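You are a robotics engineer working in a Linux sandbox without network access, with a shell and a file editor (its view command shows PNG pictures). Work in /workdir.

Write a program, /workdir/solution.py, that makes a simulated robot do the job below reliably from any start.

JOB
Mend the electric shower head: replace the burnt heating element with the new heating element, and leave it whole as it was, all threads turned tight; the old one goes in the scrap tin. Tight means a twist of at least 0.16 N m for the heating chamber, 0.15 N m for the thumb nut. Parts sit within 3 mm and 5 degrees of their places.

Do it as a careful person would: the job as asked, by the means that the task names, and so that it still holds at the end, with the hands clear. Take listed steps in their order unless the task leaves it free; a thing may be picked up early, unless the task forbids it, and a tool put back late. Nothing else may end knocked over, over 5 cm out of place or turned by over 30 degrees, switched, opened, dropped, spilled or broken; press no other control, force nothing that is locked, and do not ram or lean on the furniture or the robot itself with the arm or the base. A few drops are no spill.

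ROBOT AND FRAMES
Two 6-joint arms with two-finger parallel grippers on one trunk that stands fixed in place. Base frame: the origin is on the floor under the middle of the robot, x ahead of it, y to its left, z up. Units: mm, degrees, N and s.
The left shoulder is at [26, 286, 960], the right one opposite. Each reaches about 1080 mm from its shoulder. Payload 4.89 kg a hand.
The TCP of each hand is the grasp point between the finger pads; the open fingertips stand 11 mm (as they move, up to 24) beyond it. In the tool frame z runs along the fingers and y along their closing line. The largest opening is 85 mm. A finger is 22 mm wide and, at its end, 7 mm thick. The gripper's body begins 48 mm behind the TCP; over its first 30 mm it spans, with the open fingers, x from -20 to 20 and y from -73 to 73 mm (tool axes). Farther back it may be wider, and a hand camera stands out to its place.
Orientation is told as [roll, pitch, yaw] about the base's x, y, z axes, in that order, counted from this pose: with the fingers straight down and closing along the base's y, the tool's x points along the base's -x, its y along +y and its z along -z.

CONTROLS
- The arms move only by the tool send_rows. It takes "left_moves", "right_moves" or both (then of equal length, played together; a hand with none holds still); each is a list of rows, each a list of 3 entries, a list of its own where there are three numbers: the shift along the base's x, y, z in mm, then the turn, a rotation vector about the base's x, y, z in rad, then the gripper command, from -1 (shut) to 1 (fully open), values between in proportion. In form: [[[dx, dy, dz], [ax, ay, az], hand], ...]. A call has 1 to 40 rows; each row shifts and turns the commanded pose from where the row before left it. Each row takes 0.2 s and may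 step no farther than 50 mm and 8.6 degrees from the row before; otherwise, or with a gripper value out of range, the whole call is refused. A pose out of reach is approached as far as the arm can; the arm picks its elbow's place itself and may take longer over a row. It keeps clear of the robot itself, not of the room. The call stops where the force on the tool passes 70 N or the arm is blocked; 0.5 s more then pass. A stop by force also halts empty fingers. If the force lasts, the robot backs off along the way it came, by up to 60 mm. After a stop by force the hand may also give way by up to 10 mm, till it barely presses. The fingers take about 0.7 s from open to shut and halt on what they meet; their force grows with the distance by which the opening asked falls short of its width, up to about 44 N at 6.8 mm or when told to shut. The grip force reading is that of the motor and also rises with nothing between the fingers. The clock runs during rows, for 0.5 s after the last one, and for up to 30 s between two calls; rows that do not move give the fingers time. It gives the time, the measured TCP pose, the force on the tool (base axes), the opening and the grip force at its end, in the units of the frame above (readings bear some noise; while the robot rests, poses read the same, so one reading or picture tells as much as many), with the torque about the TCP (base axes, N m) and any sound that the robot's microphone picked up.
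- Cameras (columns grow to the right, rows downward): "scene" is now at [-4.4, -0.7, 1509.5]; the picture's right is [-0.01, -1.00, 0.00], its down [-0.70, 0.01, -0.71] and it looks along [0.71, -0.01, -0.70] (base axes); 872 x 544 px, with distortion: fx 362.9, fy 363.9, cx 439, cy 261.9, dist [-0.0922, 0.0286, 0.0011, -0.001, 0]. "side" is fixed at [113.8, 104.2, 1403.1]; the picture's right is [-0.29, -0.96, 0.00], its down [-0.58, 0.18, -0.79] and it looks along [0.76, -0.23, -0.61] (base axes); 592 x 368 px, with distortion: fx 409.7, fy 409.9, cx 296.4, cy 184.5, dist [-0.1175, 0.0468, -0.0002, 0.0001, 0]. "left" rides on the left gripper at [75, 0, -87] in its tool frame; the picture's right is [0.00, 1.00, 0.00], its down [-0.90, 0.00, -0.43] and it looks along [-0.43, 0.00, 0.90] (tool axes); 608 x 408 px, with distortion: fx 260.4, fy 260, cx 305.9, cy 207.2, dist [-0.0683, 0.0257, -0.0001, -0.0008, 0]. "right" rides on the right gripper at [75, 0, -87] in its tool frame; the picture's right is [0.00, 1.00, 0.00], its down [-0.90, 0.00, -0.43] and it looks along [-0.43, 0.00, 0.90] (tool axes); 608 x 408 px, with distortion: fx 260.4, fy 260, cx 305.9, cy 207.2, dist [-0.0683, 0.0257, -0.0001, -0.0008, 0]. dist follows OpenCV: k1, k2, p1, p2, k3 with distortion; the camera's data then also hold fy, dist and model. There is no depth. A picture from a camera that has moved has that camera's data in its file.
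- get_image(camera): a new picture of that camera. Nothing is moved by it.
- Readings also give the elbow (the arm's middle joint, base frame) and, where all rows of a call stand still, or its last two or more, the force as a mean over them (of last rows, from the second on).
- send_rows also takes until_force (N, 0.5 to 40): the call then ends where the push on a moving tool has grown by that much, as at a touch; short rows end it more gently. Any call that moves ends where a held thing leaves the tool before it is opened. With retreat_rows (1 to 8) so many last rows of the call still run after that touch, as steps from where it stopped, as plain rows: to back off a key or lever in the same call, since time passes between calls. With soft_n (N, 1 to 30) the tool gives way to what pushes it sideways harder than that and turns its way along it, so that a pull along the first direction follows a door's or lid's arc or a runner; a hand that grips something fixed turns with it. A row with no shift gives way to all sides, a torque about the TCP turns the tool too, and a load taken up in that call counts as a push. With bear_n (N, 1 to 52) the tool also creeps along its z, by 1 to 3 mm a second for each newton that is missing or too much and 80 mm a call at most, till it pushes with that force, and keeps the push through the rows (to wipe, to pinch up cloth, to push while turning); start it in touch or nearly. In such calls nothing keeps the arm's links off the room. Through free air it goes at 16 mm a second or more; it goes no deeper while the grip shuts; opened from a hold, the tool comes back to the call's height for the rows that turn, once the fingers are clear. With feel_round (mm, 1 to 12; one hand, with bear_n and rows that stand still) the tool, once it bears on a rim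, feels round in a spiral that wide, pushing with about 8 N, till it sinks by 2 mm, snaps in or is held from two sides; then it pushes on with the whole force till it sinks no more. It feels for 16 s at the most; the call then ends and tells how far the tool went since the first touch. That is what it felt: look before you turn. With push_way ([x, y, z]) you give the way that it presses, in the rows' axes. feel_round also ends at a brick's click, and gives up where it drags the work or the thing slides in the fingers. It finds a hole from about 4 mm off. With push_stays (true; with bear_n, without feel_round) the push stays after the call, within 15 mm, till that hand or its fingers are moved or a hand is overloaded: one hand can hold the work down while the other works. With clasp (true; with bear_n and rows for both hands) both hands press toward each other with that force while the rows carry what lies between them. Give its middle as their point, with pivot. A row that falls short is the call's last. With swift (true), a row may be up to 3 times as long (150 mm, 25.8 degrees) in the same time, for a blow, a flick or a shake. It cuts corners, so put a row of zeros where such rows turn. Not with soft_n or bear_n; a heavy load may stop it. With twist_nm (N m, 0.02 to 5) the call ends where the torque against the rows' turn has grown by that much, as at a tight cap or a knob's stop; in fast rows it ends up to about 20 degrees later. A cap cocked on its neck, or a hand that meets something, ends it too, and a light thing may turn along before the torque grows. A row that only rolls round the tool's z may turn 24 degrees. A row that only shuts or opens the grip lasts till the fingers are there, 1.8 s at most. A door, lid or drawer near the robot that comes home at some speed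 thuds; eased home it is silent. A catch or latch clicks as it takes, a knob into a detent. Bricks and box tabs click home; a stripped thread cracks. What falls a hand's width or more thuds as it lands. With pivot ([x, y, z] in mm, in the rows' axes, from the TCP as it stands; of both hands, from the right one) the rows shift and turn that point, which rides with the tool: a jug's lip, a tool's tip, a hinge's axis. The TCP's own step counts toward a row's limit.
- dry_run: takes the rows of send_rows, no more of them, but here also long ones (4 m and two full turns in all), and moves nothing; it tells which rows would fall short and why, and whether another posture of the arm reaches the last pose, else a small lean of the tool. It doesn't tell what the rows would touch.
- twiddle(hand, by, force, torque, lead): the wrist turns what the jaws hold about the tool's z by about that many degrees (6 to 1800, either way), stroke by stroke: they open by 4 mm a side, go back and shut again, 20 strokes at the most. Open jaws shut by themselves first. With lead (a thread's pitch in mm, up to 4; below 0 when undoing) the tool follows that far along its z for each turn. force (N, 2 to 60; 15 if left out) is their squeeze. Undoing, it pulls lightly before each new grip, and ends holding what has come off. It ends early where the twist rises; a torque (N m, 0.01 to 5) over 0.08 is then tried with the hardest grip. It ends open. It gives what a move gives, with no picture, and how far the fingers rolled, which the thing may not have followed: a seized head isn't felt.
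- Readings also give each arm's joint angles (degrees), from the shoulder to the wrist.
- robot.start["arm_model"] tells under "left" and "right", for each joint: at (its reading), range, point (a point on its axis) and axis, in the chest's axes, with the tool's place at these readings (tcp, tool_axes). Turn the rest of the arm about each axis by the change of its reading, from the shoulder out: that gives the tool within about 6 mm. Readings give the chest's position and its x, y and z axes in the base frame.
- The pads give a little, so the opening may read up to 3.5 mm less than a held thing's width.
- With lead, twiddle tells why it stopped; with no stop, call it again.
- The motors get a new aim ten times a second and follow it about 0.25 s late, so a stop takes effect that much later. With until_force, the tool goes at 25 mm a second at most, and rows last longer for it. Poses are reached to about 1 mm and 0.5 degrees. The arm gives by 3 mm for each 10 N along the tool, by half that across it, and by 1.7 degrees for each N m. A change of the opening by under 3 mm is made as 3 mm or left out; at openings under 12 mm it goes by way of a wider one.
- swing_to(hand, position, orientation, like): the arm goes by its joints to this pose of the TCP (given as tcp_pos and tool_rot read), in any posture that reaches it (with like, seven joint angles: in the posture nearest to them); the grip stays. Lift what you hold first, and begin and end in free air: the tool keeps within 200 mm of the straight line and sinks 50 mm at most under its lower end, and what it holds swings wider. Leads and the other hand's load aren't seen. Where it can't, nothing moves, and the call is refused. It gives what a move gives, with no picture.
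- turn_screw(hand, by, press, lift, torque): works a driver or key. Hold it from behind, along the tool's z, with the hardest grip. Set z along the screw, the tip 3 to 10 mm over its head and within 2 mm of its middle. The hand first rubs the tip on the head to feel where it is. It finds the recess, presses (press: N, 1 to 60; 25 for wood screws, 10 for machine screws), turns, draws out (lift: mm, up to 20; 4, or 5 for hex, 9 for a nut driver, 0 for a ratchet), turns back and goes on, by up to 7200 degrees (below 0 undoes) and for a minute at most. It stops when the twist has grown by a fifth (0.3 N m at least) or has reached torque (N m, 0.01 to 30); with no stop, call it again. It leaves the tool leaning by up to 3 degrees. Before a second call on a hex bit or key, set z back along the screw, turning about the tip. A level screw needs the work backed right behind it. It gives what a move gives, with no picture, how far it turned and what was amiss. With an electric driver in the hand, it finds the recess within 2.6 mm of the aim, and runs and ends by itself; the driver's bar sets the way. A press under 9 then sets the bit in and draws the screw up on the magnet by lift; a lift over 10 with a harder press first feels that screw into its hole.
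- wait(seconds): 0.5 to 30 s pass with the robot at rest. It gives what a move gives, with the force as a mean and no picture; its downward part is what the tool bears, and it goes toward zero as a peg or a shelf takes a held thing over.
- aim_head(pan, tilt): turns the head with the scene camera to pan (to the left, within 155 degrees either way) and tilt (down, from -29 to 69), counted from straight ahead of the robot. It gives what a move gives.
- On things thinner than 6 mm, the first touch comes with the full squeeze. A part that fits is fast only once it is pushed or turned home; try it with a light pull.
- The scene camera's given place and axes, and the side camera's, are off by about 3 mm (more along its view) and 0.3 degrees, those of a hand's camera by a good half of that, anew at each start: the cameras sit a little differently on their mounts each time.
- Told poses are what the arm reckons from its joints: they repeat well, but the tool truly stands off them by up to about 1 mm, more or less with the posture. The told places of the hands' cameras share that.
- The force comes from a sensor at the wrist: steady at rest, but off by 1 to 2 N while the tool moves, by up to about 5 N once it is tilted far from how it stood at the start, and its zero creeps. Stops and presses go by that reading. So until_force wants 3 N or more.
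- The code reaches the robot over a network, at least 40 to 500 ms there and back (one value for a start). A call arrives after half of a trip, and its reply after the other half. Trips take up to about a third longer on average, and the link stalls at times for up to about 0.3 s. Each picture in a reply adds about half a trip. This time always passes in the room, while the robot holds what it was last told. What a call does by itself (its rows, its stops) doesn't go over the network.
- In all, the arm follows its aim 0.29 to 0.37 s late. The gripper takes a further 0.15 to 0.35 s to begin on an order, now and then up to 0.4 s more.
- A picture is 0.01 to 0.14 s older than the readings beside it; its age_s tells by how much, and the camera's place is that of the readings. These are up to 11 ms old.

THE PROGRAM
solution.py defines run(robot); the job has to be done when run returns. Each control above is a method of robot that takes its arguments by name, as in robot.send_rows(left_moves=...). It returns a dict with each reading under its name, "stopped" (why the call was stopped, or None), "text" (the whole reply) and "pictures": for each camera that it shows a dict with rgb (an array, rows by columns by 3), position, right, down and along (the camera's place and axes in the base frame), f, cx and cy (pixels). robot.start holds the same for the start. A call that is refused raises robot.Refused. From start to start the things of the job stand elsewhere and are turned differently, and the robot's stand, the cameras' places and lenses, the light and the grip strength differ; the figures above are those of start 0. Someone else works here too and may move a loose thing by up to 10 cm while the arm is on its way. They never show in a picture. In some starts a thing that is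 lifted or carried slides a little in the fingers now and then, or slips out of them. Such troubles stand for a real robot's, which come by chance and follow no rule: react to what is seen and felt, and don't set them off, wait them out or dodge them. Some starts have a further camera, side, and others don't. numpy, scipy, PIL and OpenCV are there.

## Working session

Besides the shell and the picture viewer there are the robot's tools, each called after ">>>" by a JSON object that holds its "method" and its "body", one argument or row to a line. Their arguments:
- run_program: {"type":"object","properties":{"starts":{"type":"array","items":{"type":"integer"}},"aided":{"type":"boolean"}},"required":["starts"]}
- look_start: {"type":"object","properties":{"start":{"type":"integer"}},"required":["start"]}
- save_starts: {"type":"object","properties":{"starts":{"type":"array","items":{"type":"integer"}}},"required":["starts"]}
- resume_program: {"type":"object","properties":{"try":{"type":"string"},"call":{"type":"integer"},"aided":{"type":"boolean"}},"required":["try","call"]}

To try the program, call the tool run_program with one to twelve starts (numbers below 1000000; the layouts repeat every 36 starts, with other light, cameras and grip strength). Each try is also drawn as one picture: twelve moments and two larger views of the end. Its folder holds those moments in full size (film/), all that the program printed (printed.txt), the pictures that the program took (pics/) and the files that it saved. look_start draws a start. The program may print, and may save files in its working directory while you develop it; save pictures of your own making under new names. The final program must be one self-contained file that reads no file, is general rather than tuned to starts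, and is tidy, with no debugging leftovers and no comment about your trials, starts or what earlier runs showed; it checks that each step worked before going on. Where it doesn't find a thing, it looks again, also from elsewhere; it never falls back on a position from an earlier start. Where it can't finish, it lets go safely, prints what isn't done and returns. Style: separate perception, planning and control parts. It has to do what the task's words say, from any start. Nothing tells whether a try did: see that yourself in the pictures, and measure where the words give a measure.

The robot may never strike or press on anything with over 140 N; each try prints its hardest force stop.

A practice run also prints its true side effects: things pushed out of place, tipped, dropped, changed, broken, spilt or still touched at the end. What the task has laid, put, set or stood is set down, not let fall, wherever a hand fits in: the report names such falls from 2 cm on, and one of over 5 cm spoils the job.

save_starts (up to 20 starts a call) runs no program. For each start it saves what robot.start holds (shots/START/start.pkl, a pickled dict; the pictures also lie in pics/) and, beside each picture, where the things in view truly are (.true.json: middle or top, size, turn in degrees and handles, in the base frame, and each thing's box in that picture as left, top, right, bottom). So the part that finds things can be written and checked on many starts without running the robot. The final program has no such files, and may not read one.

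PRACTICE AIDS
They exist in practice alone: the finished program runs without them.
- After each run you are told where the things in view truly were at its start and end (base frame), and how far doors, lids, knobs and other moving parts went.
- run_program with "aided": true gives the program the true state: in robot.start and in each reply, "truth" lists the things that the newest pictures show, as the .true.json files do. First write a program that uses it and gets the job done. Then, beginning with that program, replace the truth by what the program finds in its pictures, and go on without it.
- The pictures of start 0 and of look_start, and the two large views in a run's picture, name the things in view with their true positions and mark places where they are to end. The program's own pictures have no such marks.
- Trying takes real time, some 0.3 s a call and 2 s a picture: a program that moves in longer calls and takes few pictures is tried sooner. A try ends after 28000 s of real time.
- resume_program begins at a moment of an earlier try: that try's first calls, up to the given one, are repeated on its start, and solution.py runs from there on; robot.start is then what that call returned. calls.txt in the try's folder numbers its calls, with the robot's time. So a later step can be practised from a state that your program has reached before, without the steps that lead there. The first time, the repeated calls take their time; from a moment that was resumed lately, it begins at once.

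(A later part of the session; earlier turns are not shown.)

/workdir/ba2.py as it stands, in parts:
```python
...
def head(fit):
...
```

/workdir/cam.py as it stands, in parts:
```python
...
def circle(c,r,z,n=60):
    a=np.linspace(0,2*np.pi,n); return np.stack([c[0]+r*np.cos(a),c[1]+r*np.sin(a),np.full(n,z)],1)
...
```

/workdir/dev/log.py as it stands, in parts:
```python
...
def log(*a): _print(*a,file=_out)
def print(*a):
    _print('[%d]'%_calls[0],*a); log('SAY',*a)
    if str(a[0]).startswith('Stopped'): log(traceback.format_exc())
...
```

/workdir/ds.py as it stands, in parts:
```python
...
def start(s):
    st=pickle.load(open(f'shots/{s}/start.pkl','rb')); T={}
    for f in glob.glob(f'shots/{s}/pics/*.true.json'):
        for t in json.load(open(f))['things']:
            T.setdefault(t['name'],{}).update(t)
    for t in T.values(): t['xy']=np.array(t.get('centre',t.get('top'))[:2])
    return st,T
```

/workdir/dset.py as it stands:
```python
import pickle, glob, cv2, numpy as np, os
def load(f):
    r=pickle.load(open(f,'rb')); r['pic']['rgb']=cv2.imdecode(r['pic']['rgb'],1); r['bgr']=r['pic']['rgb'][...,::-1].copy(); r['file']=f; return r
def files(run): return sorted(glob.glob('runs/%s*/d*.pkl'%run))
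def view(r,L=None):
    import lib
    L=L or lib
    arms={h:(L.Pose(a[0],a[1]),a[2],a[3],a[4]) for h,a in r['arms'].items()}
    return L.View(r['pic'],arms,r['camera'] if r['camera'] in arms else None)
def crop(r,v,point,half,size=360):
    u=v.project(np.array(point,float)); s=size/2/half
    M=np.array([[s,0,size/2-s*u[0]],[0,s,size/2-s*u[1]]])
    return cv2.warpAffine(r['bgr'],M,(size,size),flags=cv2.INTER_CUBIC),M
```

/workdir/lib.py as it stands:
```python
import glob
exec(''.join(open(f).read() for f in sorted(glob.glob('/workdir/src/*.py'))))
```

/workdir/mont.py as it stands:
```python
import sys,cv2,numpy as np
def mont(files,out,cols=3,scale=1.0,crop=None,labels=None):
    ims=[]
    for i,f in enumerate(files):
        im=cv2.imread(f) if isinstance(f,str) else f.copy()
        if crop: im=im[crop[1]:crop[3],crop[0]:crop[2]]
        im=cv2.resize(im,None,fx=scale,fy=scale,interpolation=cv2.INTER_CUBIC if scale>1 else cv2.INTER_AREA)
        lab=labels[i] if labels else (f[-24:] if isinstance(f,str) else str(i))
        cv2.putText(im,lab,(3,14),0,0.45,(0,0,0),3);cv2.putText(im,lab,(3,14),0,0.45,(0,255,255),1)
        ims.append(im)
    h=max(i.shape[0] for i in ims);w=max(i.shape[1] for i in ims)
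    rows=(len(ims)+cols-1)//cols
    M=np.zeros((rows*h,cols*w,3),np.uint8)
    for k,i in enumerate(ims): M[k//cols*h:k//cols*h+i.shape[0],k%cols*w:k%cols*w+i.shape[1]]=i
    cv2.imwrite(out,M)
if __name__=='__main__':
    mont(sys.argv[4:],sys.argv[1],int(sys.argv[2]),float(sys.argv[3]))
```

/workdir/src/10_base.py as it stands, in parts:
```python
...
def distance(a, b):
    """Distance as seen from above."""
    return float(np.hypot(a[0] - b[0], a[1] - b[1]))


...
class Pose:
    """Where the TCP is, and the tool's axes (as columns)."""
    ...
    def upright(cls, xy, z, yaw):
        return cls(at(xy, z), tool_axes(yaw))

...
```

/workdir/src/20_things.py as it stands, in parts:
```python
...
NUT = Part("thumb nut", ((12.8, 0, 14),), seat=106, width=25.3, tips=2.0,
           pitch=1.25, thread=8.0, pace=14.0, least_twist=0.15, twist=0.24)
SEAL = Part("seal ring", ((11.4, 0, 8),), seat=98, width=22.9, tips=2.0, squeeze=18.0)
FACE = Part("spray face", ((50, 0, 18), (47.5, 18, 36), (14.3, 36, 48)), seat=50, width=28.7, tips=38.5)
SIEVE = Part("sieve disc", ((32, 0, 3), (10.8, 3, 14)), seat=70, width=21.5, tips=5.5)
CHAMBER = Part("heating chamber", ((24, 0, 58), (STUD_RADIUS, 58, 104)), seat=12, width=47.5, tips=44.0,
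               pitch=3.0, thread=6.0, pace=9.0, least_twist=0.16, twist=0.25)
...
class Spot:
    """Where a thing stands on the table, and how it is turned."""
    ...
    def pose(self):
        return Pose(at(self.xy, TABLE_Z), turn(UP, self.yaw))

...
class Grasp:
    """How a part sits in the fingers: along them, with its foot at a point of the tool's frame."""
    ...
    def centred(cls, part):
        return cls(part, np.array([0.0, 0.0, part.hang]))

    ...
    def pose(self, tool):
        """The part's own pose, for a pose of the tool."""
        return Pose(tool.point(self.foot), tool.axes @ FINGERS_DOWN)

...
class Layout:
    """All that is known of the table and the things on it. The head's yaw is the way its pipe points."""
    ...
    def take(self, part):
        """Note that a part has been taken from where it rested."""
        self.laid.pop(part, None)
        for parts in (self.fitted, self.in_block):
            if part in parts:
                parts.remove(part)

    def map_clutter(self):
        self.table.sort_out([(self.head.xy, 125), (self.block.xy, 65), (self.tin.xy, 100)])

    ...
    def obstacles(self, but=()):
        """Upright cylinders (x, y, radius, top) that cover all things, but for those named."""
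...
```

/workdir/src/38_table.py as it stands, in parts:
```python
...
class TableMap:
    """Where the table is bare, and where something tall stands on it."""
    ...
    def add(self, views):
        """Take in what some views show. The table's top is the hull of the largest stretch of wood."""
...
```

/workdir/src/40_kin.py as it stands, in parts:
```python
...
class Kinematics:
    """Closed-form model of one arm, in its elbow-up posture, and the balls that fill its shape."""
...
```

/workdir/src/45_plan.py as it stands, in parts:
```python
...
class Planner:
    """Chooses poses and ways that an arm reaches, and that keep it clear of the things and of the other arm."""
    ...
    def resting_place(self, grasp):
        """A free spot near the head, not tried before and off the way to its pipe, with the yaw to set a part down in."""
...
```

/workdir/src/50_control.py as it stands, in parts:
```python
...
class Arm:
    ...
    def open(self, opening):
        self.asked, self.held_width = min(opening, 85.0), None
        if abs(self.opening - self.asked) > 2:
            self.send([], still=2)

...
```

>>> {"method": "run_program", "body": {
  "starts": [8,200,201,202,203,204,205,206,207,208,209,210],
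  "aided": true
}}

```text
start 8: the program ran to its end; ended at 750 s after 371 calls; force stops 0; side effects: none; picture: runs/021_start8/film.png
truly, at the start (base frame, mm): shower body middle [682.0, -105.0, 765.0], turned -104.0 degrees; spray face middle [678.0, -121.0, 814.0], turned -104.0 degrees; seal ring middle [678.0, -121.0, 842.0], turned -104.0 degrees; new heating element middle [625.0, 110.0, 775.0], turned -51.0 degrees; thumb nut middle [678.0, -121.0, 853.0], turned -104.0 degrees; scrap tin top [1011.0, -229.0, 744.0], turned -29.0 degrees; spares block middle [625.0, 110.0, 750.0], turned -51.0 degrees; woven napkin middle [570.0, 460.0, 768.0], its own corners [[625.0, 475.0, 765.0], [527.0, 453.0, 740.0], [583.0, 377.0, 740.0], [668.0, 491.0, 740.0]], 23% lying open
truly, at the end (base frame, mm): shower body middle [681.0, -105.0, 765.0], turned -104.0 degrees; spray face middle [677.0, -121.0, 814.0], turned -111.0 degrees; seal ring middle [676.0, -121.0, 842.0], turned -114.0 degrees; new heating element middle [677.0, -121.0, 780.0], turned -104.0 degrees; heating chamber middle [677.0, -121.0, 804.0], turned 3.0 degrees; thumb nut middle [677.0, -121.0, 853.0], turned -176.0 degrees; burnt heating element middle [1005.0, -232.0, 757.0], turned 128.0 degrees; scrap tin top [1011.0, -229.0, 744.0], turned -29.0 degrees; spares block middle [625.0, 109.0, 750.0], turned -51.0 degrees; woven napkin middle [570.0, 460.0, 768.0], its own corners [[625.0, 475.0, 765.0], [527.0, 453.0, 740.0], [583.0, 377.0, 740.0], [668.0, 491.0, 740.0]], 23% lying open; scrap tin middle [1011.0, -229.0, 756.0], turned -29.0 degrees; leaflet middle [993.0, 129.0, 873.0], turned -46.0 degrees

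start 200: the program ran to its end; ended at 849 s after 374 calls; force stops 0; side effects: none; picture: runs/021_start200/film.png
truly, at the start (base frame, mm): shower body middle [809.0, 12.0, 765.0], turned 4.0 degrees; spray face middle [825.0, 13.0, 814.0], turned 4.0 degrees; seal ring middle [825.0, 13.0, 842.0], turned 4.0 degrees; new heating element middle [637.0, 167.0, 775.0], turned -49.0 degrees; thumb nut middle [825.0, 13.0, 853.0], turned 4.0 degrees; scrap tin top [1033.0, -208.0, 744.0], turned -39.0 degrees; spares block middle [637.0, 167.0, 750.0], turned -49.0 degrees; woven napkin middle [605.0, 496.0, 768.0], its own corners [[661.0, 510.0, 765.0], [562.0, 488.0, 740.0], [618.0, 413.0, 740.0], [703.0, 526.0, 740.0]], 23% lying open
truly, at the end (base frame, mm): shower body middle [809.0, 14.0, 765.0], turned 4.0 degrees; spray face middle [825.0, 15.0, 814.0], turned -7.0 degrees; seal ring middle [825.0, 16.0, 842.0], turned -10.0 degrees; new heating element middle [825.0, 15.0, 780.0], turned 5.0 degrees; heating chamber middle [825.0, 15.0, 804.0], turned -18.0 degrees; thumb nut middle [825.0, 15.0, 853.0], turned 134.0 degrees; burnt heating element middle [1006.0, -181.0, 756.0], turned -54.0 degrees; scrap tin top [1033.0, -208.0, 744.0], turned -39.0 degrees; leaflet middle [1035.0, 159.0, 873.0], turned -48.0 degrees; spares block middle [637.0, 167.0, 750.0], turned -49.0 degrees; woven napkin middle [605.0, 496.0, 768.0], its own corners [[661.0, 510.0, 765.0], [562.0, 488.0, 740.0], [618.0, 413.0, 740.0], [703.0, 526.0, 740.0]], 23% lying open; scrap tin middle [1033.0, -208.0, 756.0], turned -39.0 degrees

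start 201: the program ran to its end; ended at 797 s after 376 calls; force stops 0; side effects: none; picture: runs/021_start201/film.png
truly, at the start (base frame, mm): shower body middle [810.0, -169.0, 765.0], turned -36.0 degrees; spray face middle [823.0, -179.0, 814.0], turned -36.0 degrees; seal ring middle [823.0, -179.0, 842.0], turned -36.0 degrees; new heating element middle [604.0, 173.0, 775.0], turned -42.0 degrees; thumb nut middle [823.0, -179.0, 853.0], turned -36.0 degrees; scrap tin top [1004.0, -174.0, 744.0], turned -38.0 degrees; spares block middle [604.0, 173.0, 750.0], turned -42.0 degrees; leaflet middle [975.0, 224.0, 873.0], turned -52.0 degrees
truly, at the end (base frame, mm): shower body middle [810.0, -170.0, 765.0], turned -37.0 degrees; spray face middle [823.0, -180.0, 814.0], turned -48.0 degrees; seal ring middle [823.0, -179.0, 842.0], turned -51.0 degrees; new heating element middle [823.0, -180.0, 780.0], turned -35.0 degrees; heating chamber middle [823.0, -180.0, 804.0], turned -34.0 degrees; thumb nut middle [823.0, -180.0, 853.0], turned -99.0 degrees; burnt heating element middle [984.0, -159.0, 757.0], turned -51.0 degrees; scrap tin top [1004.0, -174.0, 744.0], turned -38.0 degrees; scrap tin middle [1004.0, -174.0, 756.0], turned -38.0 degrees; woven napkin middle [570.0, 531.0, 768.0], its own corners [[625.0, 546.0, 765.0], [527.0, 523.0, 740.0], [583.0, 448.0, 740.0], [668.0, 562.0, 740.0]], 23% lying open; spares block middle [604.0, 173.0, 750.0], turned -42.0 degrees; leaflet middle [975.0, 224.0, 873.0], turned -52.0 degrees

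start 202: the program ran to its end; ended at 574 s after 279 calls; force stops 0; side effects: none; picture: runs/021_start202/film.png
truly, at the start (base frame, mm): shower body middle [770.0, -223.0, 765.0], turned -54.0 degrees; spray face middle [779.0, -236.0, 814.0], turned -54.0 degrees; seal ring middle [779.0, -236.0, 842.0], turned -54.0 degrees; new heating element middle [609.0, 102.0, 775.0], turned -69.0 degrees; thumb nut middle [779.0, -236.0, 853.0], turned -54.0 degrees; scrap tin top [988.0, -243.0, 744.0], turned -60.0 degrees; spares block middle [609.0, 102.0, 750.0], turned -69.0 degrees; woven napkin middle [570.0, 460.0, 768.0], its own corners [[625.0, 475.0, 765.0], [527.0, 453.0, 740.0], [583.0, 377.0, 740.0], [668.0, 491.0, 740.0]], 23% lying open
truly, at the end (base frame, mm): shower body middle [767.0, -224.0, 765.0], turned -54.0 degrees; sieve disc middle [966.0, -445.0, 747.0], turned -59.0 degrees; spray face middle [803.0, -32.0, 764.0], turned -68.0 degrees; seal ring middle [875.0, -321.0, 744.0], turned -68.0 degrees; new heating element middle [777.0, -237.0, 780.0], turned -53.0 degrees; heating chamber middle [777.0, -237.0, 804.0], turned 9.0 degrees; thumb nut middle [827.0, -141.0, 747.0], turned 153.0 degrees; burnt heating element middle [973.0, -219.0, 757.0], turned -63.0 degrees; scrap tin top [987.0, -243.0, 744.0], turned -60.0 degrees; scrap tin middle [987.0, -243.0, 756.0], turned -60.0 degrees; woven napkin middle [570.0, 460.0, 768.0], its own corners [[625.0, 475.0, 765.0], [527.0, 453.0, 740.0], [583.0, 377.0, 740.0], [668.0, 491.0, 740.0]], 23% lying open
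[276] Setback: the right hand has no free way.
[279] Setback: the right hand has no free way.
[279] Setback: the right hand has no free way.
[279] Setback: the right hand has no free way.
[279] Setback: the right hand has no free way.
[279] Setback: the right hand has no free way.
[279] Stopped: the right hand has no free way. Not done: put back the sieve disc, put back the spray face, put back the seal ring, put back the thumb nut.

start 203: the program ran to its end; ended at 784 s after 388 calls; force stops 0; side effects: none; picture: runs/021_start203/film.png
truly, at the start (base frame, mm): shower body middle [833.0, -126.0, 765.0], turned -14.0 degrees; spray face middle [849.0, -130.0, 814.0], turned -14.0 degrees; seal ring middle [849.0, -130.0, 842.0], turned -14.0 degrees; new heating element middle [665.0, 82.0, 775.0], turned -34.0 degrees; thumb nut middle [849.0, -130.0, 853.0], turned -14.0 degrees; scrap tin top [1011.0, -265.0, 744.0], turned -35.0 degrees; spares block middle [665.0, 82.0, 750.0], turned -34.0 degrees; woven napkin middle [605.0, 425.0, 768.0], its own corners [[661.0, 440.0, 765.0], [562.0, 417.0, 740.0], [618.0, 342.0, 740.0], [703.0, 456.0, 740.0]], 23% lying open; leaflet middle [1017.0, 118.0, 873.0], turned -34.0 degrees
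truly, at the end (base frame, mm): shower body middle [832.0, -129.0, 765.0], turned -14.0 degrees; spray face middle [848.0, -133.0, 814.0], turned 142.0 degrees; seal ring middle [849.0, -133.0, 842.0], turned -19.0 degrees; new heating element middle [848.0, -133.0, 780.0], turned -16.0 degrees; heating chamber middle [848.0, -133.0, 804.0], turned -46.0 degrees; thumb nut middle [848.0, -133.0, 853.0], turned -131.0 degrees; burnt heating element middle [986.0, -253.0, 757.0], turned -42.0 degrees; scrap tin top [1011.0, -265.0, 744.0], turned -35.0 degrees; scrap tin middle [1011.0, -265.0, 756.0], turned -35.0 degrees; leaflet middle [1017.0, 118.0, 873.0], turned -34.0 degrees; woven napkin middle [605.0, 425.0, 768.0], its own corners [[661.0, 440.0, 765.0], [562.0, 417.0, 740.0], [618.0, 342.0, 740.0], [703.0, 456.0, 740.0]], 23% lying open; spares block middle [665.0, 82.0, 750.0], turned -34.0 degrees

start 204: the program ran to its end; ended at 821 s after 388 calls; force stops 0; side effects: none; picture: runs/021_start204/film.png
truly, at the start (base frame, mm): shower body middle [799.0, -192.0, 765.0], turned -113.0 degrees; spray face middle [793.0, -207.0, 814.0], turned -113.0 degrees; seal ring middle [793.0, -207.0, 842.0], turned -113.0 degrees; new heating element middle [661.0, 74.0, 775.0], turned -72.0 degrees; thumb nut middle [793.0, -207.0, 853.0], turned -113.0 degrees; scrap tin top [1022.0, -264.0, 744.0], turned -47.0 degrees; spares block middle [661.0, 74.0, 750.0], turned -72.0 degrees; woven napkin middle [605.0, 425.0, 768.0], its own corners [[661.0, 440.0, 765.0], [562.0, 417.0, 740.0], [618.0, 342.0, 740.0], [703.0, 456.0, 740.0]], 23% lying open
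truly, at the end (base frame, mm): shower body middle [795.0, -193.0, 765.0], turned -113.0 degrees; spray face middle [789.0, -208.0, 814.0], turned -122.0 degrees; seal ring middle [790.0, -208.0, 842.0], turned -122.0 degrees; new heating element middle [789.0, -208.0, 780.0], turned -110.0 degrees; heating chamber middle [789.0, -208.0, 804.0], turned 164.0 degrees; thumb nut middle [789.0, -208.0, 853.0], turned -2.0 degrees; burnt heating element middle [1009.0, -250.0, 757.0], turned -62.0 degrees; scrap tin top [1021.0, -265.0, 744.0], turned -47.0 degrees; scrap tin middle [1021.0, -265.0, 756.0], turned -47.0 degrees; woven napkin middle [605.0, 425.0, 768.0], its own corners [[661.0, 440.0, 765.0], [562.0, 417.0, 740.0], [618.0, 342.0, 740.0], [703.0, 456.0, 740.0]], 23% lying open; spares block middle [661.0, 74.0, 750.0], turned -72.0 degrees; leaflet middle [1029.0, 82.0, 873.0], turned -50.0 degrees

start 205: the program ran to its end; ended at 817 s after 386 calls; force stops 0; side effects: none; picture: runs/021_start205/film.png
truly, at the start (base frame, mm): shower body middle [831.0, -59.0, 765.0], turned -24.0 degrees; spray face middle [846.0, -65.0, 814.0], turned -24.0 degrees; new heating element middle [609.0, 121.0, 775.0], turned -64.0 degrees; thumb nut middle [846.0, -65.0, 853.0], turned -24.0 degrees; scrap tin top [1013.0, -226.0, 744.0], turned -81.0 degrees; spares block middle [609.0, 121.0, 750.0], turned -64.0 degrees; woven napkin middle [570.0, 460.0, 768.0], its own corners [[625.0, 475.0, 765.0], [527.0, 453.0, 740.0], [583.0, 377.0, 740.0], [668.0, 491.0, 740.0]], 23% lying open
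truly, at the end (base frame, mm): shower body middle [830.0, -59.0, 765.0], turned -24.0 degrees; spray face middle [846.0, -66.0, 814.0], turned -38.0 degrees; seal ring middle [845.0, -65.0, 842.0], turned -60.0 degrees; new heating element middle [845.0, -66.0, 780.0], turned -22.0 degrees; heating chamber middle [845.0, -66.0, 804.0], turned -97.0 degrees; thumb nut middle [845.0, -66.0, 853.0], turned 112.0 degrees; burnt heating element middle [1012.0, -255.0, 757.0], turned 92.0 degrees; scrap tin top [1012.0, -226.0, 744.0], turned -81.0 degrees; leaflet middle [990.0, 124.0, 873.0], turned -32.0 degrees; scrap tin middle [1012.0, -226.0, 756.0], turned -81.0 degrees; woven napkin middle [570.0, 460.0, 768.0], its own corners [[625.0, 475.0, 765.0], [527.0, 453.0, 740.0], [583.0, 377.0, 740.0], [668.0, 491.0, 740.0]], 23% lying open; spares block middle [609.0, 121.0, 750.0], turned -64.0 degrees

start 206: the program ran to its end; ended at 806 s after 380 calls; force stops 0; side effects: none; picture: runs/021_start206/film.png
truly, at the start (base frame, mm): shower body middle [802.0, -57.0, 765.0], turned -32.0 degrees; spray face middle [816.0, -66.0, 814.0], turned -32.0 degrees; seal ring middle [816.0, -66.0, 842.0], turned -32.0 degrees; new heating element middle [613.0, 113.0, 775.0], turned -62.0 degrees; thumb nut middle [816.0, -66.0, 853.0], turned -32.0 degrees; scrap tin top [998.0, -216.0, 744.0], turned -31.0 degrees; spares block middle [613.0, 113.0, 750.0], turned -62.0 degrees; woven napkin middle [570.0, 460.0, 768.0], its own corners [[625.0, 475.0, 765.0], [527.0, 453.0, 740.0], [583.0, 377.0, 740.0], [668.0, 491.0, 740.0]], 23% lying open
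truly, at the end (base frame, mm): shower body middle [801.0, -59.0, 765.0], turned -33.0 degrees; spray face middle [815.0, -68.0, 814.0], turned -44.0 degrees; seal ring middle [815.0, -68.0, 842.0], turned -45.0 degrees; new heating element middle [815.0, -68.0, 780.0], turned -33.0 degrees; heating chamber middle [815.0, -68.0, 804.0], turned -39.0 degrees; thumb nut middle [815.0, -68.0, 853.0], turned 78.0 degrees; burnt heating element middle [963.0, -190.0, 756.0], turned -36.0 degrees; scrap tin top [997.0, -216.0, 744.0], turned -31.0 degrees; leaflet middle [974.0, 123.0, 873.0], turned -46.0 degrees; scrap tin middle [997.0, -216.0, 756.0], turned -31.0 degrees; woven napkin middle [570.0, 460.0, 768.0], its own corners [[625.0, 475.0, 765.0], [527.0, 453.0, 740.0], [583.0, 377.0, 740.0], [668.0, 491.0, 740.0]], 23% lying open; spares block middle [613.0, 113.0, 750.0], turned -62.0 degrees

start 207: the program ran to its end; ended at 866 s after 383 calls; force stops 0; side effects: none; picture: runs/021_start207/film.png
truly, at the start (base frame, mm): shower body middle [466.0, -571.0, 765.0], turned -108.0 degrees; spray face middle [460.0, -587.0, 814.0], turned -108.0 degrees; seal ring middle [460.0, -587.0, 842.0], turned -108.0 degrees; new heating element middle [531.0, -252.0, 775.0], turned -73.0 degrees; thumb nut middle [460.0, -587.0, 853.0], turned -108.0 degrees; scrap tin top [526.0, -771.0, 744.0], turned -95.0 degrees; scrap tin middle [526.0, -771.0, 756.0], turned -95.0 degrees; woven napkin middle [728.0, 23.0, 768.0], its own corners [[778.0, -6.0, 765.0], [693.0, 48.0, 740.0], [679.0, -45.0, 740.0], [819.0, -25.0, 740.0]], 23% lying open; spares block middle [531.0, -252.0, 750.0], turned -73.0 degrees
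truly, at the end (base frame, mm): shower body middle [466.0, -571.0, 765.0], turned -109.0 degrees; spray face middle [461.0, -587.0, 814.0], turned -118.0 degrees; new heating element middle [461.0, -587.0, 780.0], turned -112.0 degrees; heating chamber middle [461.0, -587.0, 804.0], turned -19.0 degrees; thumb nut middle [461.0, -587.0, 853.0], turned 23.0 degrees; burnt heating element middle [528.0, -731.0, 756.0], turned -104.0 degrees; scrap tin top [525.0, -771.0, 744.0], turned -95.0 degrees; scrap tin middle [525.0, -771.0, 756.0], turned -95.0 degrees; leaflet middle [807.0, -494.0, 873.0], turned -88.0 degrees; spares block middle [531.0, -252.0, 750.0], turned -73.0 degrees

start 208: the program ran to its end; ended at 836 s after 386 calls; force stops 0; side effects: none; picture: runs/021_start208/film.png
truly, at the start (base frame, mm): shower body middle [809.0, -125.0, 765.0], turned 13.0 degrees; spray face middle [825.0, -121.0, 814.0], turned 13.0 degrees; seal ring middle [825.0, -121.0, 842.0], turned 13.0 degrees; new heating element middle [613.0, 120.0, 775.0], turned -49.0 degrees; thumb nut middle [825.0, -121.0, 853.0], turned 13.0 degrees; scrap tin top [985.0, -223.0, 744.0], turned -64.0 degrees; spares block middle [613.0, 120.0, 750.0], turned -49.0 degrees; scrap tin middle [985.0, -223.0, 756.0], turned -64.0 degrees
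truly, at the end (base frame, mm): shower body middle [809.0, -124.0, 765.0], turned 13.0 degrees; spray face middle [825.0, -121.0, 814.0], turned 5.0 degrees; new heating element middle [825.0, -121.0, 780.0], turned -165.0 degrees; heating chamber middle [825.0, -121.0, 804.0], turned -79.0 degrees; thumb nut middle [825.0, -121.0, 853.0], turned 84.0 degrees; burnt heating element middle [968.0, -182.0, 756.0], turned 116.0 degrees; scrap tin top [984.0, -223.0, 744.0], turned -64.0 degrees; scrap tin middle [984.0, -223.0, 756.0], turned -64.0 degrees; woven napkin middle [570.0, 460.0, 768.0], its own corners [[625.0, 475.0, 765.0], [527.0, 453.0, 740.0], [583.0, 377.0, 740.0], [668.0, 491.0, 740.0]], 23% lying open; leaflet middle [998.0, 146.0, 873.0], turned -59.0 degrees; spares block middle [613.0, 120.0, 750.0], turned -49.0 degrees

start 209: the program ran to its end; ended at 772 s after 377 calls; force stops 0; side effects: none; picture: runs/021_start209/film.png
truly, at the start (base frame, mm): shower body middle [755.0, -11.0, 765.0], turned -23.0 degrees; spray face middle [770.0, -17.0, 814.0], turned -23.0 degrees; seal ring middle [770.0, -17.0, 842.0], turned -23.0 degrees; new heating element middle [614.0, 132.0, 775.0], turned -41.0 degrees; thumb nut middle [770.0, -17.0, 853.0], turned -23.0 degrees; scrap tin top [991.0, -247.0, 744.0], turned -32.0 degrees; spares block middle [614.0, 132.0, 750.0], turned -41.0 degrees; woven napkin middle [570.0, 460.0, 768.0], its own corners [[625.0, 475.0, 765.0], [527.0, 453.0, 740.0], [583.0, 377.0, 740.0], [668.0, 491.0, 740.0]], 23% lying open
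truly, at the end (base frame, mm): shower body middle [754.0, -12.0, 765.0], turned -23.0 degrees; spray face middle [769.0, -18.0, 814.0], turned -34.0 degrees; seal ring middle [769.0, -18.0, 842.0], turned -37.0 degrees; new heating element middle [769.0, -18.0, 780.0], turned -23.0 degrees; heating chamber middle [769.0, -18.0, 804.0], turned -100.0 degrees; thumb nut middle [769.0, -18.0, 853.0], turned 109.0 degrees; burnt heating element middle [971.0, -231.0, 757.0], turned -41.0 degrees; scrap tin top [991.0, -247.0, 744.0], turned -32.0 degrees; leaflet middle [969.0, 142.0, 873.0], turned -48.0 degrees; spares block middle [614.0, 131.0, 750.0], turned -41.0 degrees; woven napkin middle [570.0, 460.0, 768.0], its own corners [[625.0, 475.0, 765.0], [527.0, 453.0, 740.0], [583.0, 377.0, 740.0], [668.0, 491.0, 740.0]], 23% lying open; scrap tin middle [991.0, -247.0, 756.0], turned -32.0 degrees

start 210: the program ran to its end; ended at 852 s after 382 calls; force stops 0; side effects: none; picture: runs/021_start210/film.png
truly, at the start (base frame, mm): shower body middle [808.0, -61.0, 765.0], turned -73.0 degrees; spray face middle [813.0, -77.0, 814.0], turned -73.0 degrees; new heating element middle [624.0, 128.0, 775.0], turned -47.0 degrees; thumb nut middle [813.0, -77.0, 853.0], turned -73.0 degrees; scrap tin top [995.0, -234.0, 744.0], turned -34.0 degrees; spares block middle [624.0, 128.0, 750.0], turned -47.0 degrees; woven napkin middle [570.0, 460.0, 768.0], its own corners [[625.0, 475.0, 765.0], [527.0, 453.0, 740.0], [583.0, 377.0, 740.0], [668.0, 491.0, 740.0]], 23% lying open
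truly, at the end (base frame, mm): shower body middle [807.0, -61.0, 765.0], turned -73.0 degrees; spray face middle [811.0, -77.0, 814.0], turned -82.0 degrees; new heating element middle [812.0, -77.0, 780.0], turned -75.0 degrees; heating chamber middle [812.0, -77.0, 804.0], turned -3.0 degrees; thumb nut middle [812.0, -77.0, 853.0], turned 44.0 degrees; burnt heating element middle [987.0, -237.0, 757.0], turned 144.0 degrees; scrap tin top [995.0, -234.0, 744.0], turned -34.0 degrees; leaflet middle [997.0, 134.0, 873.0], turned -51.0 degrees; scrap tin middle [995.0, -234.0, 756.0], turned -34.0 degrees; woven napkin middle [570.0, 460.0, 768.0], its own corners [[625.0, 475.0, 765.0], [527.0, 453.0, 740.0], [583.0, 377.0, 740.0], [668.0, 491.0, 740.0]], 23% lying open; spares block middle [624.0, 128.0, 750.0], turned -47.0 degrees
```

```bash
cd /workdir; grep -n -E 'disc' runs/021_start202/log.txt | cut -c1-250 | tail -22; grep -A1 'PIC.*disc:pick_up' runs/021_start202/log.txt | grep '=' ; cat > sm.sh <<'E'
#!/bin/bash
# sm.sh RUN: one summary per try
cd /workdir; for r in runs/$1_start*; do echo "== ${r#runs/} $(tail -1 $r/calls.txt|cut -d' ' -f1,2) seated: $(grep '= find_seated' $r/log.txt | awk '{print $3}' | tr '\n' ' ')tin: $(grep '= lies_in' $r/log.txt | awk '{print substr($3,1,1)}' | tr -d '\n') None: $(grep -o '= find_[a-z]* None' $r/log.txt | cut -c8-11 | tr '\n' ',') wind $(grep -c wind_in $r/log.txt) pecks $(grep 'lower_into_place R' $r/log.txt | grep -c 'unti=4') $(grep 'tighten R' $r/log.txt | awk '{for(i=1;i<=NF;i++) if($i ~ /^T-?[0-9]/) t=$i; split($3,a,":"); last[a[1]]=t; n[a[1]]++} END{for(k in last) printf "%s %s n%d; ",k,last[k],n[k]}') $(grep -o 'HEARD.*' $r/log.txt | cut -c7-30 | tr -d ' '| tr '\n' ',') $(grep -c SAY $r/log.txt)say $(grep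 -c STOP $r/log.txt)stop"; done
E
chmod +x sm.sh; ./sm.sh 021
```

```text
140:117 257 disc:take_off R n2 g40 > p[803.6,-32.0,839.4] y-175 F[0.2,-0.1,0.0] T-0.01 w40.0
141:118 259 disc:take_off/over_head R n8 d[-24.5,-204.1,58.0] w[0,0,-15] g40 > p[778.9,-236.3,897.6] y170 F[0.0,0.2,0.1] T0.00 w40.0
142:119 PIC d024 right disc:take_off/over_head
144:120 263 disc:take_off/close_on R n12 d[-1.0,-1.0,-58.1] g40 unti=8.0 > p[777.7,-237.9,839.9] y170 F[0.1,-0.2,0.8] T0.01 w40.0
145:121 264 disc:take_off/close_on R n2 g0 > p[777.7,-237.6,839.9] y170 F[0.3,1.3,0.5] T0.01 w21.6
146:122 266 disc:take_off R n6 d[0.0,0.0,12.0] g0 > p[778.2,-237.5,852.1] y170 F[-0.2,0.7,-0.1] T-0.01 w21.6
147:123 268 disc:take_off/rise R n5 d[0.0,0.0,50.0] g0 > p[778.0,-237.3,902.1] y170 F[0.2,-0.1,-0.5] T0.00 w21.6
148:124 271 disc:lay_aside R n14 d[143.5,-155.8,-112.0] w[0,0,-15] g0 > p[921.9,-393.0,790.8] y156 F[0.3,0.0,0.3] T0.01 w21.6
149:125 PIC d025 right disc:lay_aside | HELD foot [0.1,-0.0,29.8] tilt 0 spin 136
151:126 274 disc:lay_aside R n12 d[-0.6,0.4,-29.2] g0 unti=3.5 > p[921.7,-393.0,770.1] y156 F[0.2,0.1,1.2] T0.03 w21.6 TOUCH
152:127 276 disc:lay_aside/let_go R n2 g38 > p[921.7,-393.0,770.1] y156 F[0.0,-0.1,0.6] T0.02 w37.6
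153:128 277 disc:lay_aside/let_go/rise R n2 d[0.0,0.0,35.9] g38 > p[921.8,-393.0,805.9] y156 F[0.1,0.0,-0.2] T-0.01 w37.6
154:129 PIC d026 right disc:lay_aside | NOW sieve disc [922.0,-393.0,747.0] tilt 0 yaw -68.0
155:    = find_near Spot(922.1,-393.2,111.2) true sieve disc [922.0,-393.0] -68.0 (0.0s)
320:272 558 disc:pick_up R n2 g46 > p[777.4,-237.7,898.2] y123 F[0.2,0.1,-0.5] T-0.01 w45.5
321:273 561 disc:pick_up/over_part/hover R n11 d[145.1,-155.2,-92.0] g46 > p[922.6,-393.4,805.9] y123 F[0.5,0.1,0.6] T-0.01 w45.5
322:274 PIC d042 right disc:pick_up/over_part/hover | NOW sieve disc [961.0,-439.0,747.0] tilt 0 yaw -59.0
324:275 565 disc:pick_up/over_part/hover/seek_thing/seek R n19 d[-30.0,-0.9,154.0] w[0,0,-120] g46 > p[892.5,-393.6,958.9] y3 F[0.6,-0.2,-0.2] T0.00 w45.5
325:276 PIC d043 right disc:pick_up/over_part/hover/seek_thing/seek | NOW sieve disc [966.0,-445.0,747.0] tilt 0 yaw -59.0
326:    = find_within Spot(966.8,-444.7,-0.0) true sieve disc [966.0,-445.0] -59.0 (0.2s)
336:SAY Stopped: the right hand has no free way. Not done: put back the sieve disc, put back the spray face, put back the seal ring, put back the thumb nut.
    = find_near None (0.0s)
    = find_within Spot(966.8,-444.7,-0.0) true sieve disc [966.0,-445.0] -59.0 (0.2s)
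== 021_start200 374 848.6 seated: 0.8 -0.6 0.3 0.5 1.3 0.6 tin: FT None:  wind 7 pecks 6 nut T0.26 n9; chamber T0.27 n3;  pop,snap, 0say 0stop
== 021_start201 376 796.7 seated: 0.5 0.1 1.0 0.1 -0.4 -0.6 tin: T None:  wind 7 pecks 6 nut T0.25 n10; chamber T0.24 n3;  pop,snap, 0say 0stop
== 021_start202 279 574.2 seated: 0.2 1.2 tin: T None: near, wind 8 pecks 2 chamber T0.25 n2;  pop,snap, 7say 0stop
== 021_start203 388 784.3 seated: 0.2 0.1 1.0 0.2 -1.0 -0.4 tin: T None: near, wind 4 pecks 6 nut T0.28 n10; chamber T0.29 n4;  pop,snap, 0say 0stop
== 021_start204 388 821.2 seated: 0.7 0.3 0.3 -0.4 -0.9 -0.3 tin: T None:  wind 7 pecks 6 nut T0.24 n11; chamber T0.29 n4;  pop,snap, 0say 0stop
== 021_start205 386 817.3 seated: 0.2 0.3 0.8 -0.1 -1.1 1.3 tin: T None:  wind 8 pecks 6 nut T0.23 n11; chamber T0.26 n3;  pop,snap, 0say 0stop
== 021_start206 380 806.3 seated: 0.4 0.2 0.7 -0.2 0.6 0.0 tin: FT None:  wind 0 pecks 6 nut T0.25 n12; chamber T0.27 n4;  pop,snap, 0say 0stop
== 021_start207 383 866.0 seated: 0.9 0.4 0.6 0.2 0.6 0.8 tin: T None:  wind 3 pecks 7 nut T0.26 n12; chamber T0.30 n4;  pop,snap, 0say 0stop
== 021_start208 386 835.4 seated: 0.2 0.0 1.1 0.0 0.8 0.6 tin: T None:  wind 7 pecks 6 nut T0.31 n10; chamber T0.31 n4;  pop,snap, 0say 0stop
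== 021_start209 377 772.3 seated: 0.5 -0.1 1.2 0.2 0.9 0.4 tin: T None:  wind 0 pecks 6 nut T0.32 n17; chamber T0.25 n4;  pop,snap, 0say 0stop
== 021_start210 382 852.1 seated: 0.4 -0.5 0.8 -0.1 0.0 None tin: T None: seat, wind 3 pecks 6 nut T0.30 n15; chamber T0.30 n4;  pop,snap, 0say 0stop
== 021_start8 371 749.7 seated: 0.8 -0.2 1.4 0.2 -2.4 -1.5 tin: T None:  wind 0 pecks 6 nut T0.26 n10; chamber T0.27 n5;  pop,snap, 0say 0stop
```

```bash
cd /workdir; cat > t_rp.py <<'E'
import dset,glob,sys,pickle,ds,time
from lib import *
from mont import mont
class FakeArm:
    def __init__(s,st,h,pose,opening): s.model=Kinematics(st,h); s.pose=s.aim=pose; s.opening=opening
    def balls(s):
        c,r=s.model.balls(s.pose.position,s.pose.axes,s.opening); return c[0],r
def setup(d):
    fs=sorted(glob.glob(d+'/d*.pkl'))
    st,T=ds.start(int(d.split('start')[1])%36)
    L=Layout(TableMap()); L.table.add([dset.view(dset.load(f)) for f in fs[:11]])
    r=pickle.load(open(fs[16],'rb'))
    L.head,L.block,L.tin=(Spot(*r[k]) for k in('head','block','tin')); L.map_clutter()
    arms=dict(left=FakeArm(st,'left',Pose(*r['arms']['left'][:2]),21),right=FakeArm(st,'right',Pose.upright(L.head.xy,900,L.head.yaw+90),40))
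    return L,Planner(L,arms),arms
def picture(L,P,arms):
    M=L.table; im=np.dstack([M.bare*70+M.top*40,M.top*50+(M.room>0)*40,M.top*40]).astype(np.uint8); k=2.5
    im=cv2.resize(im,None,fx=k,fy=k,interpolation=cv2.INTER_NEAREST)
    px=lambda xy:(int((xy[1]+1150)/5*k),int((xy[0]-200)/5*k))
    for c,r in zip(*arms['left'].balls()):
        if c[2]-r<1000: cv2.circle(im,px(c),int(r/5*k),(200,120,60),1)
    for x,y,r,t in L.obstacles(): cv2.circle(im,px((x,y)),max(int(r/5*k),1),(0,200,255) if t<900 else (0,0,255),1)
    for R in(805,905): cv2.circle(im,px(P.right.model.shoulder),int(R/5*k),(255,255,255),1)
    c=px(L.head.xy); im=cv2.copyMakeBorder(im,300,300,300,300,0)[c[1]+120:c[1]+480,c[0]+120:c[0]+480]
    return np.ascontiguousarray(im[::-1,::-1])
if __name__=='__main__':
    ims=[];lab=[]
    for d in sorted(glob.glob('runs/%s_start*'%sys.argv[1])):
        if len(glob.glob(d+'/d*.pkl'))<20: continue
        L,P,arms=setup(d); t=time.time()
        for p in (NUT,SEAL,FACE,SIEVE,CHAMBER):
            L.take(p); L.laid[p]=P.resting_place(Grasp.centred(p))
        print(d[9:],[int(distance(s.xy,P.right.model.shoulder)) for s in L.laid.values()],[int(distance(s.xy,L.head.xy)) for s in L.laid.values()],'%.1fs'%(time.time()-t),flush=True)
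        ims.append(picture(L,P,arms)); lab.append(d[14:])
    mont(ims,'v/m1.png',4,1,None,lab)
E
python3 t_rp.py 021
```

```text
start200 [820, 744, 795, 879, 820] [108, 156, 216, 129, 327] 1.3s
start201 [786, 849, 842, 865, 866] [108, 108, 209, 163, 326] 1.6s
start202 [816, 821, 838, 851, 880] [107, 127, 205, 213, 324] 1.8s
start203 [766, 833, 848, 773, 688] [107, 110, 156, 181, 156] 0.5s
start204 [788, 686, 660, 887, 816] [107, 107, 213, 125, 187] 1.3s
start205 [781, 738, 828, 686, 667] [107, 123, 181, 195, 197] 0.6s
start206 [753, 818, 780, 695, 629] [107, 110, 216, 140, 228] 2.3s
start207 [372, 541, 569, 444, 327] [107, 107, 163, 150, 118] 0.6s
start208 [818, 788, 818, 822, 701] [107, 108, 209, 204, 156] 1.0s
start209 [729, 791, 734, 655, 852] [107, 110, 216, 160, 125] 0.6s
start210 [719, 746, 723, 798, 659] [107, 107, 151, 157, 178] 0.2s
start8 [756, 649, 837, 730, 615] [107, 110, 151, 173, 189] 0.5s
```

View /workdir/v/m1.png

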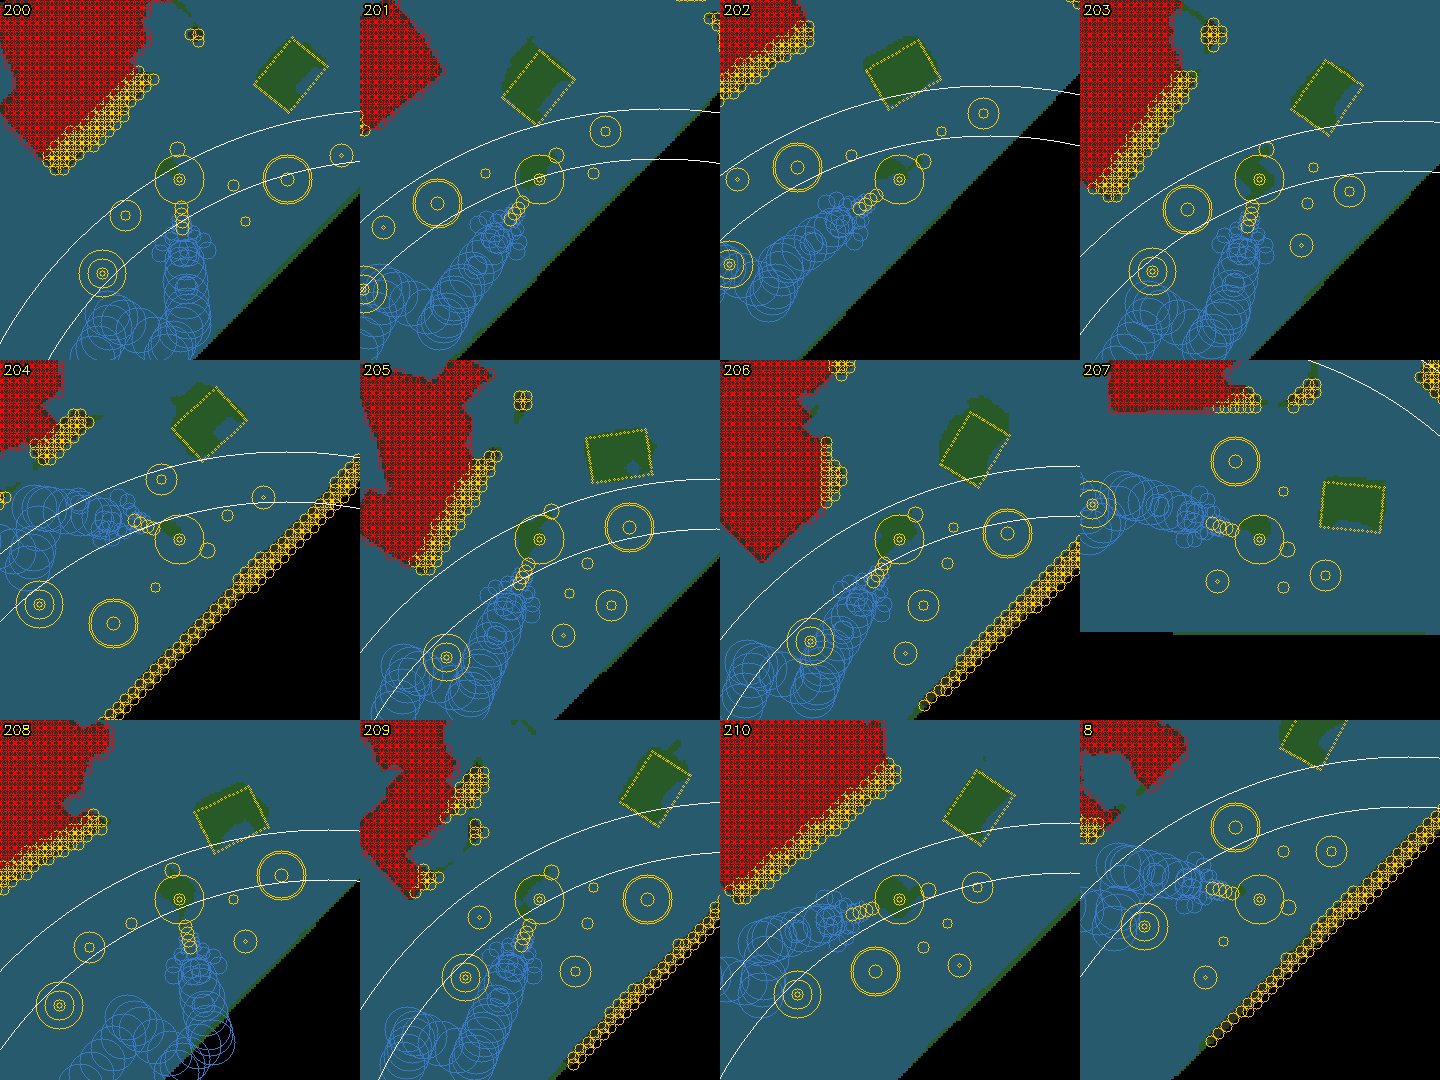

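```bash
cd /workdir; for s in 200 201 202 204 205 208 209; do f=runs/021_start$s/log.txt; echo "== $s"; grep -A2 'PIC.*new:pick_up' $f | grep -v '^--' | grep -E 'find_near|HELD' | sed -E 's/.*(HELD.*)/\1/' | tr '\n' ' ' | tr -s ' '; echo;  grep -A2 'PIC.*new:plug_in/over_head' $f | grep -E 'find_near|HELD' | tail -2| sed -E 's/.*(HELD.*)/\1/' | tr '\n' ' '| tr -s ' '; echo; grep -E 'new:plug_in/lower' $f | tail -n +4 | sed -E 's/.*R n[0-9]+ //; s/g0 //; s/> p\[[0-9.-]+,[0-9.-]+,/z/; s/w24.*//' | tr '\n' '|'; echo; done; grep -B2 'None' runs/021_start203/log.txt | cut -c1-200
```

```text
== 200
 = find_near Spot(636.3,167.3,40.9) true new heating element [637.0,167.0] -49.0 (0.3s) HELD foot [-0.5,0.3,61.8] tilt 0 spin -61 = find_near Spot(636.2,167.4,-49.1) true new heating element [637.0,167.0] -49.0 (0.1s) 
HELD foot [0.1,-1.1,61.0] tilt 0 spin -61 = find_near Spot(824.4,15.2,-175.9) true new heating element [825.0,13.0] 4.0 (0.0s) 
d[0.0,0.0,-23.0] unti=4.0 z822.7] y65 F[0.0,0.5,0.5] T0.01 |w[0,0,-7] bear=5.0 z820.7] y59 F[-1.4,0.1,4.3] T0.33 |w[0,0,-7] bear=5.0 z820.5] y52 F[0.2,-0.7,4.5] T0.56 |w[0,0,-7] bear=5.0 z820.2] y46 F[0.4,-0.2,3.8] T0.45 |w[0,0,21] bear=5.0 z816.9] y65 F[-1.9,2.5,5.7] T-0.48 |z816.8] y65 F[-1.9,2.6,5.8] T-0.46 |w[0,0,-2] z816.7] y64 F[-2.0,1.6,4.0] T-0.08 |w[0,0,-2] z815.2] y62 F[-1.2,0.5,3.0] T0.01 |
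== 201
 = find_near Spot(603.3,173.0,-42.2) true new heating element [604.0,173.0] -42.0 (0.3s) HELD foot [-0.2,0.5,62.3] tilt 0 spin -72 = find_near Spot(603.6,172.7,-42.6) true new heating element [604.0,173.0] -42.0 (0.1s) 
HELD foot [0.0,0.3,62.9] tilt 1 spin -72 = find_near Spot(822.3,-179.2,143.6) true new heating element [823.0,-179.0] -36.0 (0.0s) 
d[0.0,0.0,-23.0] unti=4.0 z824.0] y36 F[0.0,0.9,0.9] T-0.02 |w[0,0,-7] bear=5.0 z824.4] y29 F[-0.7,0.4,4.8] T0.07 |w[0,0,-7] bear=5.0 z824.9] y22 F[0.3,0.5,5.1] T0.04 |w[0,0,-7] bear=5.0 z825.7] y15 F[-1.1,0.3,6.5] T0.02 |w[0,0,21] bear=5.0 z822.7] y36 F[0.1,0.3,-0.1] T-0.02 |w[0,0,7] bear=5.0 z818.3] y43 F[-0.8,-0.1,6.7] T-0.27 |z818.3] y43 F[-0.9,0.1,6.8] T-0.26 |w[0,0,-2] z816.5] y42 F[-0.4,0.2,3.3] T-0.01 |
== 202
 = find_near Spot(609.5,101.3,21.0) true new heating element [609.0,102.0] -69.0 (0.3s) HELD foot [-0.3,0.1,62.1] tilt 0 spin -79 = find_near Spot(609.2,101.8,-68.7) true spares block [609.0,102.0] -69.0 (0.1s) 
HELD foot [-0.1,0.0,62.1] tilt 1 spin -80 = find_near Spot(778.2,-237.1,126.2) true new heating element [778.0,-236.0] -54.0 (0.0s) 
d[0.0,0.0,-23.0] unti=4.0 z824.3] y26 F[0.7,-0.3,1.0] T0.00 |w[0,0,-7] bear=5.0 z824.5] y19 F[1.4,-0.7,4.2] T0.01 |w[0,0,-7] bear=5.0 z825.2] y12 F[-1.1,-0.6,7.1] T0.08 |w[0,0,-7] bear=5.0 z825.7] y5 F[-0.6,-0.2,4.6] T0.01 |w[0,0,21] bear=5.0 z823.0] y26 F[1.8,-1.3,0.6] T-0.01 |w[0,0,7] bear=5.0 z819.8] y32 F[0.3,-0.4,4.9] T-0.42 |z819.7] y32 F[0.3,-0.6,4.7] T-0.41 |w[0,0,-2] z819.7] y31 F[2.2,-1.1,4.2] T-0.07 |w[0,0,-2] z817.4] y30 F[0.3,-0.8,0.2] T0.00 |
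== 204
 = find_near Spot(660.5,74.4,18.0) true new heating element [661.0,74.0] -72.0 (0.2s) HELD foot [0.4,0.1,62.2] tilt 0 spin 100 = find_near Spot(660.6,74.0,-72.5) true spares block [661.0,74.0] -72.0 (0.1s) 
HELD foot [0.6,-0.2,62.5] tilt 1 spin 99 = find_near Spot(790.0,-207.5,67.4) true new heating element [792.0,-207.0] -112.0 (0.0s) 
d[0.0,0.0,-23.0] unti=4.0 z824.6] y149 F[0.1,-0.8,1.3] T0.00 |w[0,0,-7] bear=5.0 z824.7] y142 F[-1.4,-0.6,5.1] T0.07 |w[0,0,-7] bear=5.0 z825.3] y136 F[-2.6,-0.5,5.4] T0.06 |w[0,0,-7] bear=5.0 z826.0] y128 F[-0.4,0.9,4.7] T0.03 |w[0,0,21] bear=5.0 z823.0] y149 F[0.2,-0.7,0.6] T-0.01 |w[0,0,7] bear=5.0 z821.2] y155 F[-0.5,-0.4,5.2] T-0.46 |z821.2] y156 F[-0.4,-0.5,4.9] T-0.41 |w[0,0,-2] z819.3] y155 F[-1.1,-0.3,0.9] T0.00 |
== 205
 = find_near Spot(608.6,120.4,25.9) true new heating element [609.0,121.0] -64.0 (0.2s) HELD foot [0.2,-0.1,62.3] tilt 0 spin -98 = find_near Spot(608.3,120.8,-63.6) true new heating element [609.0,121.0] -72.0 (0.1s) 
HELD foot [0.5,0.2,62.5] tilt 0 spin -98 = find_near Spot(845.1,-66.0,155.6) true new heating element [845.0,-66.0] -32.0 (0.0s) 
d[0.0,0.0,-23.0] unti=4.0 z824.4] y66 F[0.0,0.6,0.9] T0.01 |w[0,0,-7] bear=5.0 z825.1] y59 F[-0.9,0.0,4.8] T0.07 |w[0,0,-7] bear=5.0 z825.6] y52 F[-0.7,-0.3,4.5] T0.04 |w[0,0,-7] bear=5.0 z826.2] y45 F[-0.3,0.1,4.6] T0.03 |w[0,0,21] bear=5.0 z824.4] y65 F[-0.8,-0.6,3.5] T0.01 |w[0,0,7] bear=5.0 z821.6] y73 F[0.5,-0.3,0.3] T0.00 |w[0,0,7] bear=5.0 z816.5] y79 F[-0.6,-0.2,3.9] T-0.30 |z816.5] y79 F[-0.8,-0.4,4.0] T-0.29 |w[0,0,-2] z816.5] y78 F[-0.4,-0.5,3.6] T0.00 |
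== 208
 = find_near Spot(613.0,119.8,40.9) true new heating element [613.0,120.0] -49.0 (0.3s) HELD foot [-0.6,0.1,62.4] tilt 0 spin -61 = find_near Spot(612.8,120.3,-49.4) true new heating element [613.0,120.0] -49.0 (0.1s) 
HELD foot [-1.2,-0.7,62.0] tilt 0 spin -61 = find_near Spot(825.0,-120.1,-167.1) true new heating element [824.0,-120.0] -167.0 (0.0s) 
d[0.0,0.0,-23.0] unti=4.0 z823.9] y-106 F[-0.3,-0.6,0.7] T0.02 |w[0,0,-7] bear=5.0 z824.0] y-112 F[-1.7,-2.6,4.2] T0.08 |w[0,0,-7] bear=5.0 z824.7] y-120 F[-0.3,-2.2,5.6] T0.09 |w[0,0,-7] bear=5.0 z825.4] y-127 F[-0.8,-1.1,5.5] T0.08 |w[0,0,21] bear=5.0 z821.5] y-106 F[0.0,-0.5,0.0] T0.06 |w[0,0,7] bear=5.0 z818.8] y-99 F[-1.4,-0.1,4.0] T-0.34 |z818.8] y-99 F[-1.3,0.0,4.1] T-0.33 |w[0,0,-2] z817.5] y-100 F[-0.3,-0.8,2.6] T0.00 |
== 209
 = find_near Spot(614.3,131.0,-41.2) true new heating element [614.0,132.0] -41.0 (0.2s) HELD foot [0.3,0.5,63.5] tilt 0 spin -81 = find_near Spot(614.5,130.8,-40.9) true new heating element [614.0,131.0] -41.0 (0.1s) 
HELD foot [-0.1,0.8,62.8] tilt 0 spin -81 = find_near Spot(770.3,-18.4,157.4) true new heating element [770.0,-17.0] -23.0 (0.0s) 
d[0.0,0.0,-23.0] unti=4.0 z817.4] y58 F[0.5,0.2,1.2] T-0.02 |
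281 567 face:pick_up/over_part/hover R n9 d[-59.1,145.9,-58.0] w[0,0,-30] g53 > p[789.5,12.4,840.6] y98 F[-0.5,-0.2,0.7] T0.02 w53.2
282 PIC d045 right face:pick_up/over_part/hover | NOW spray face [818.0,27.0,764.0] tilt 0 yaw -14.0
    = find_near None (0.0s)
```

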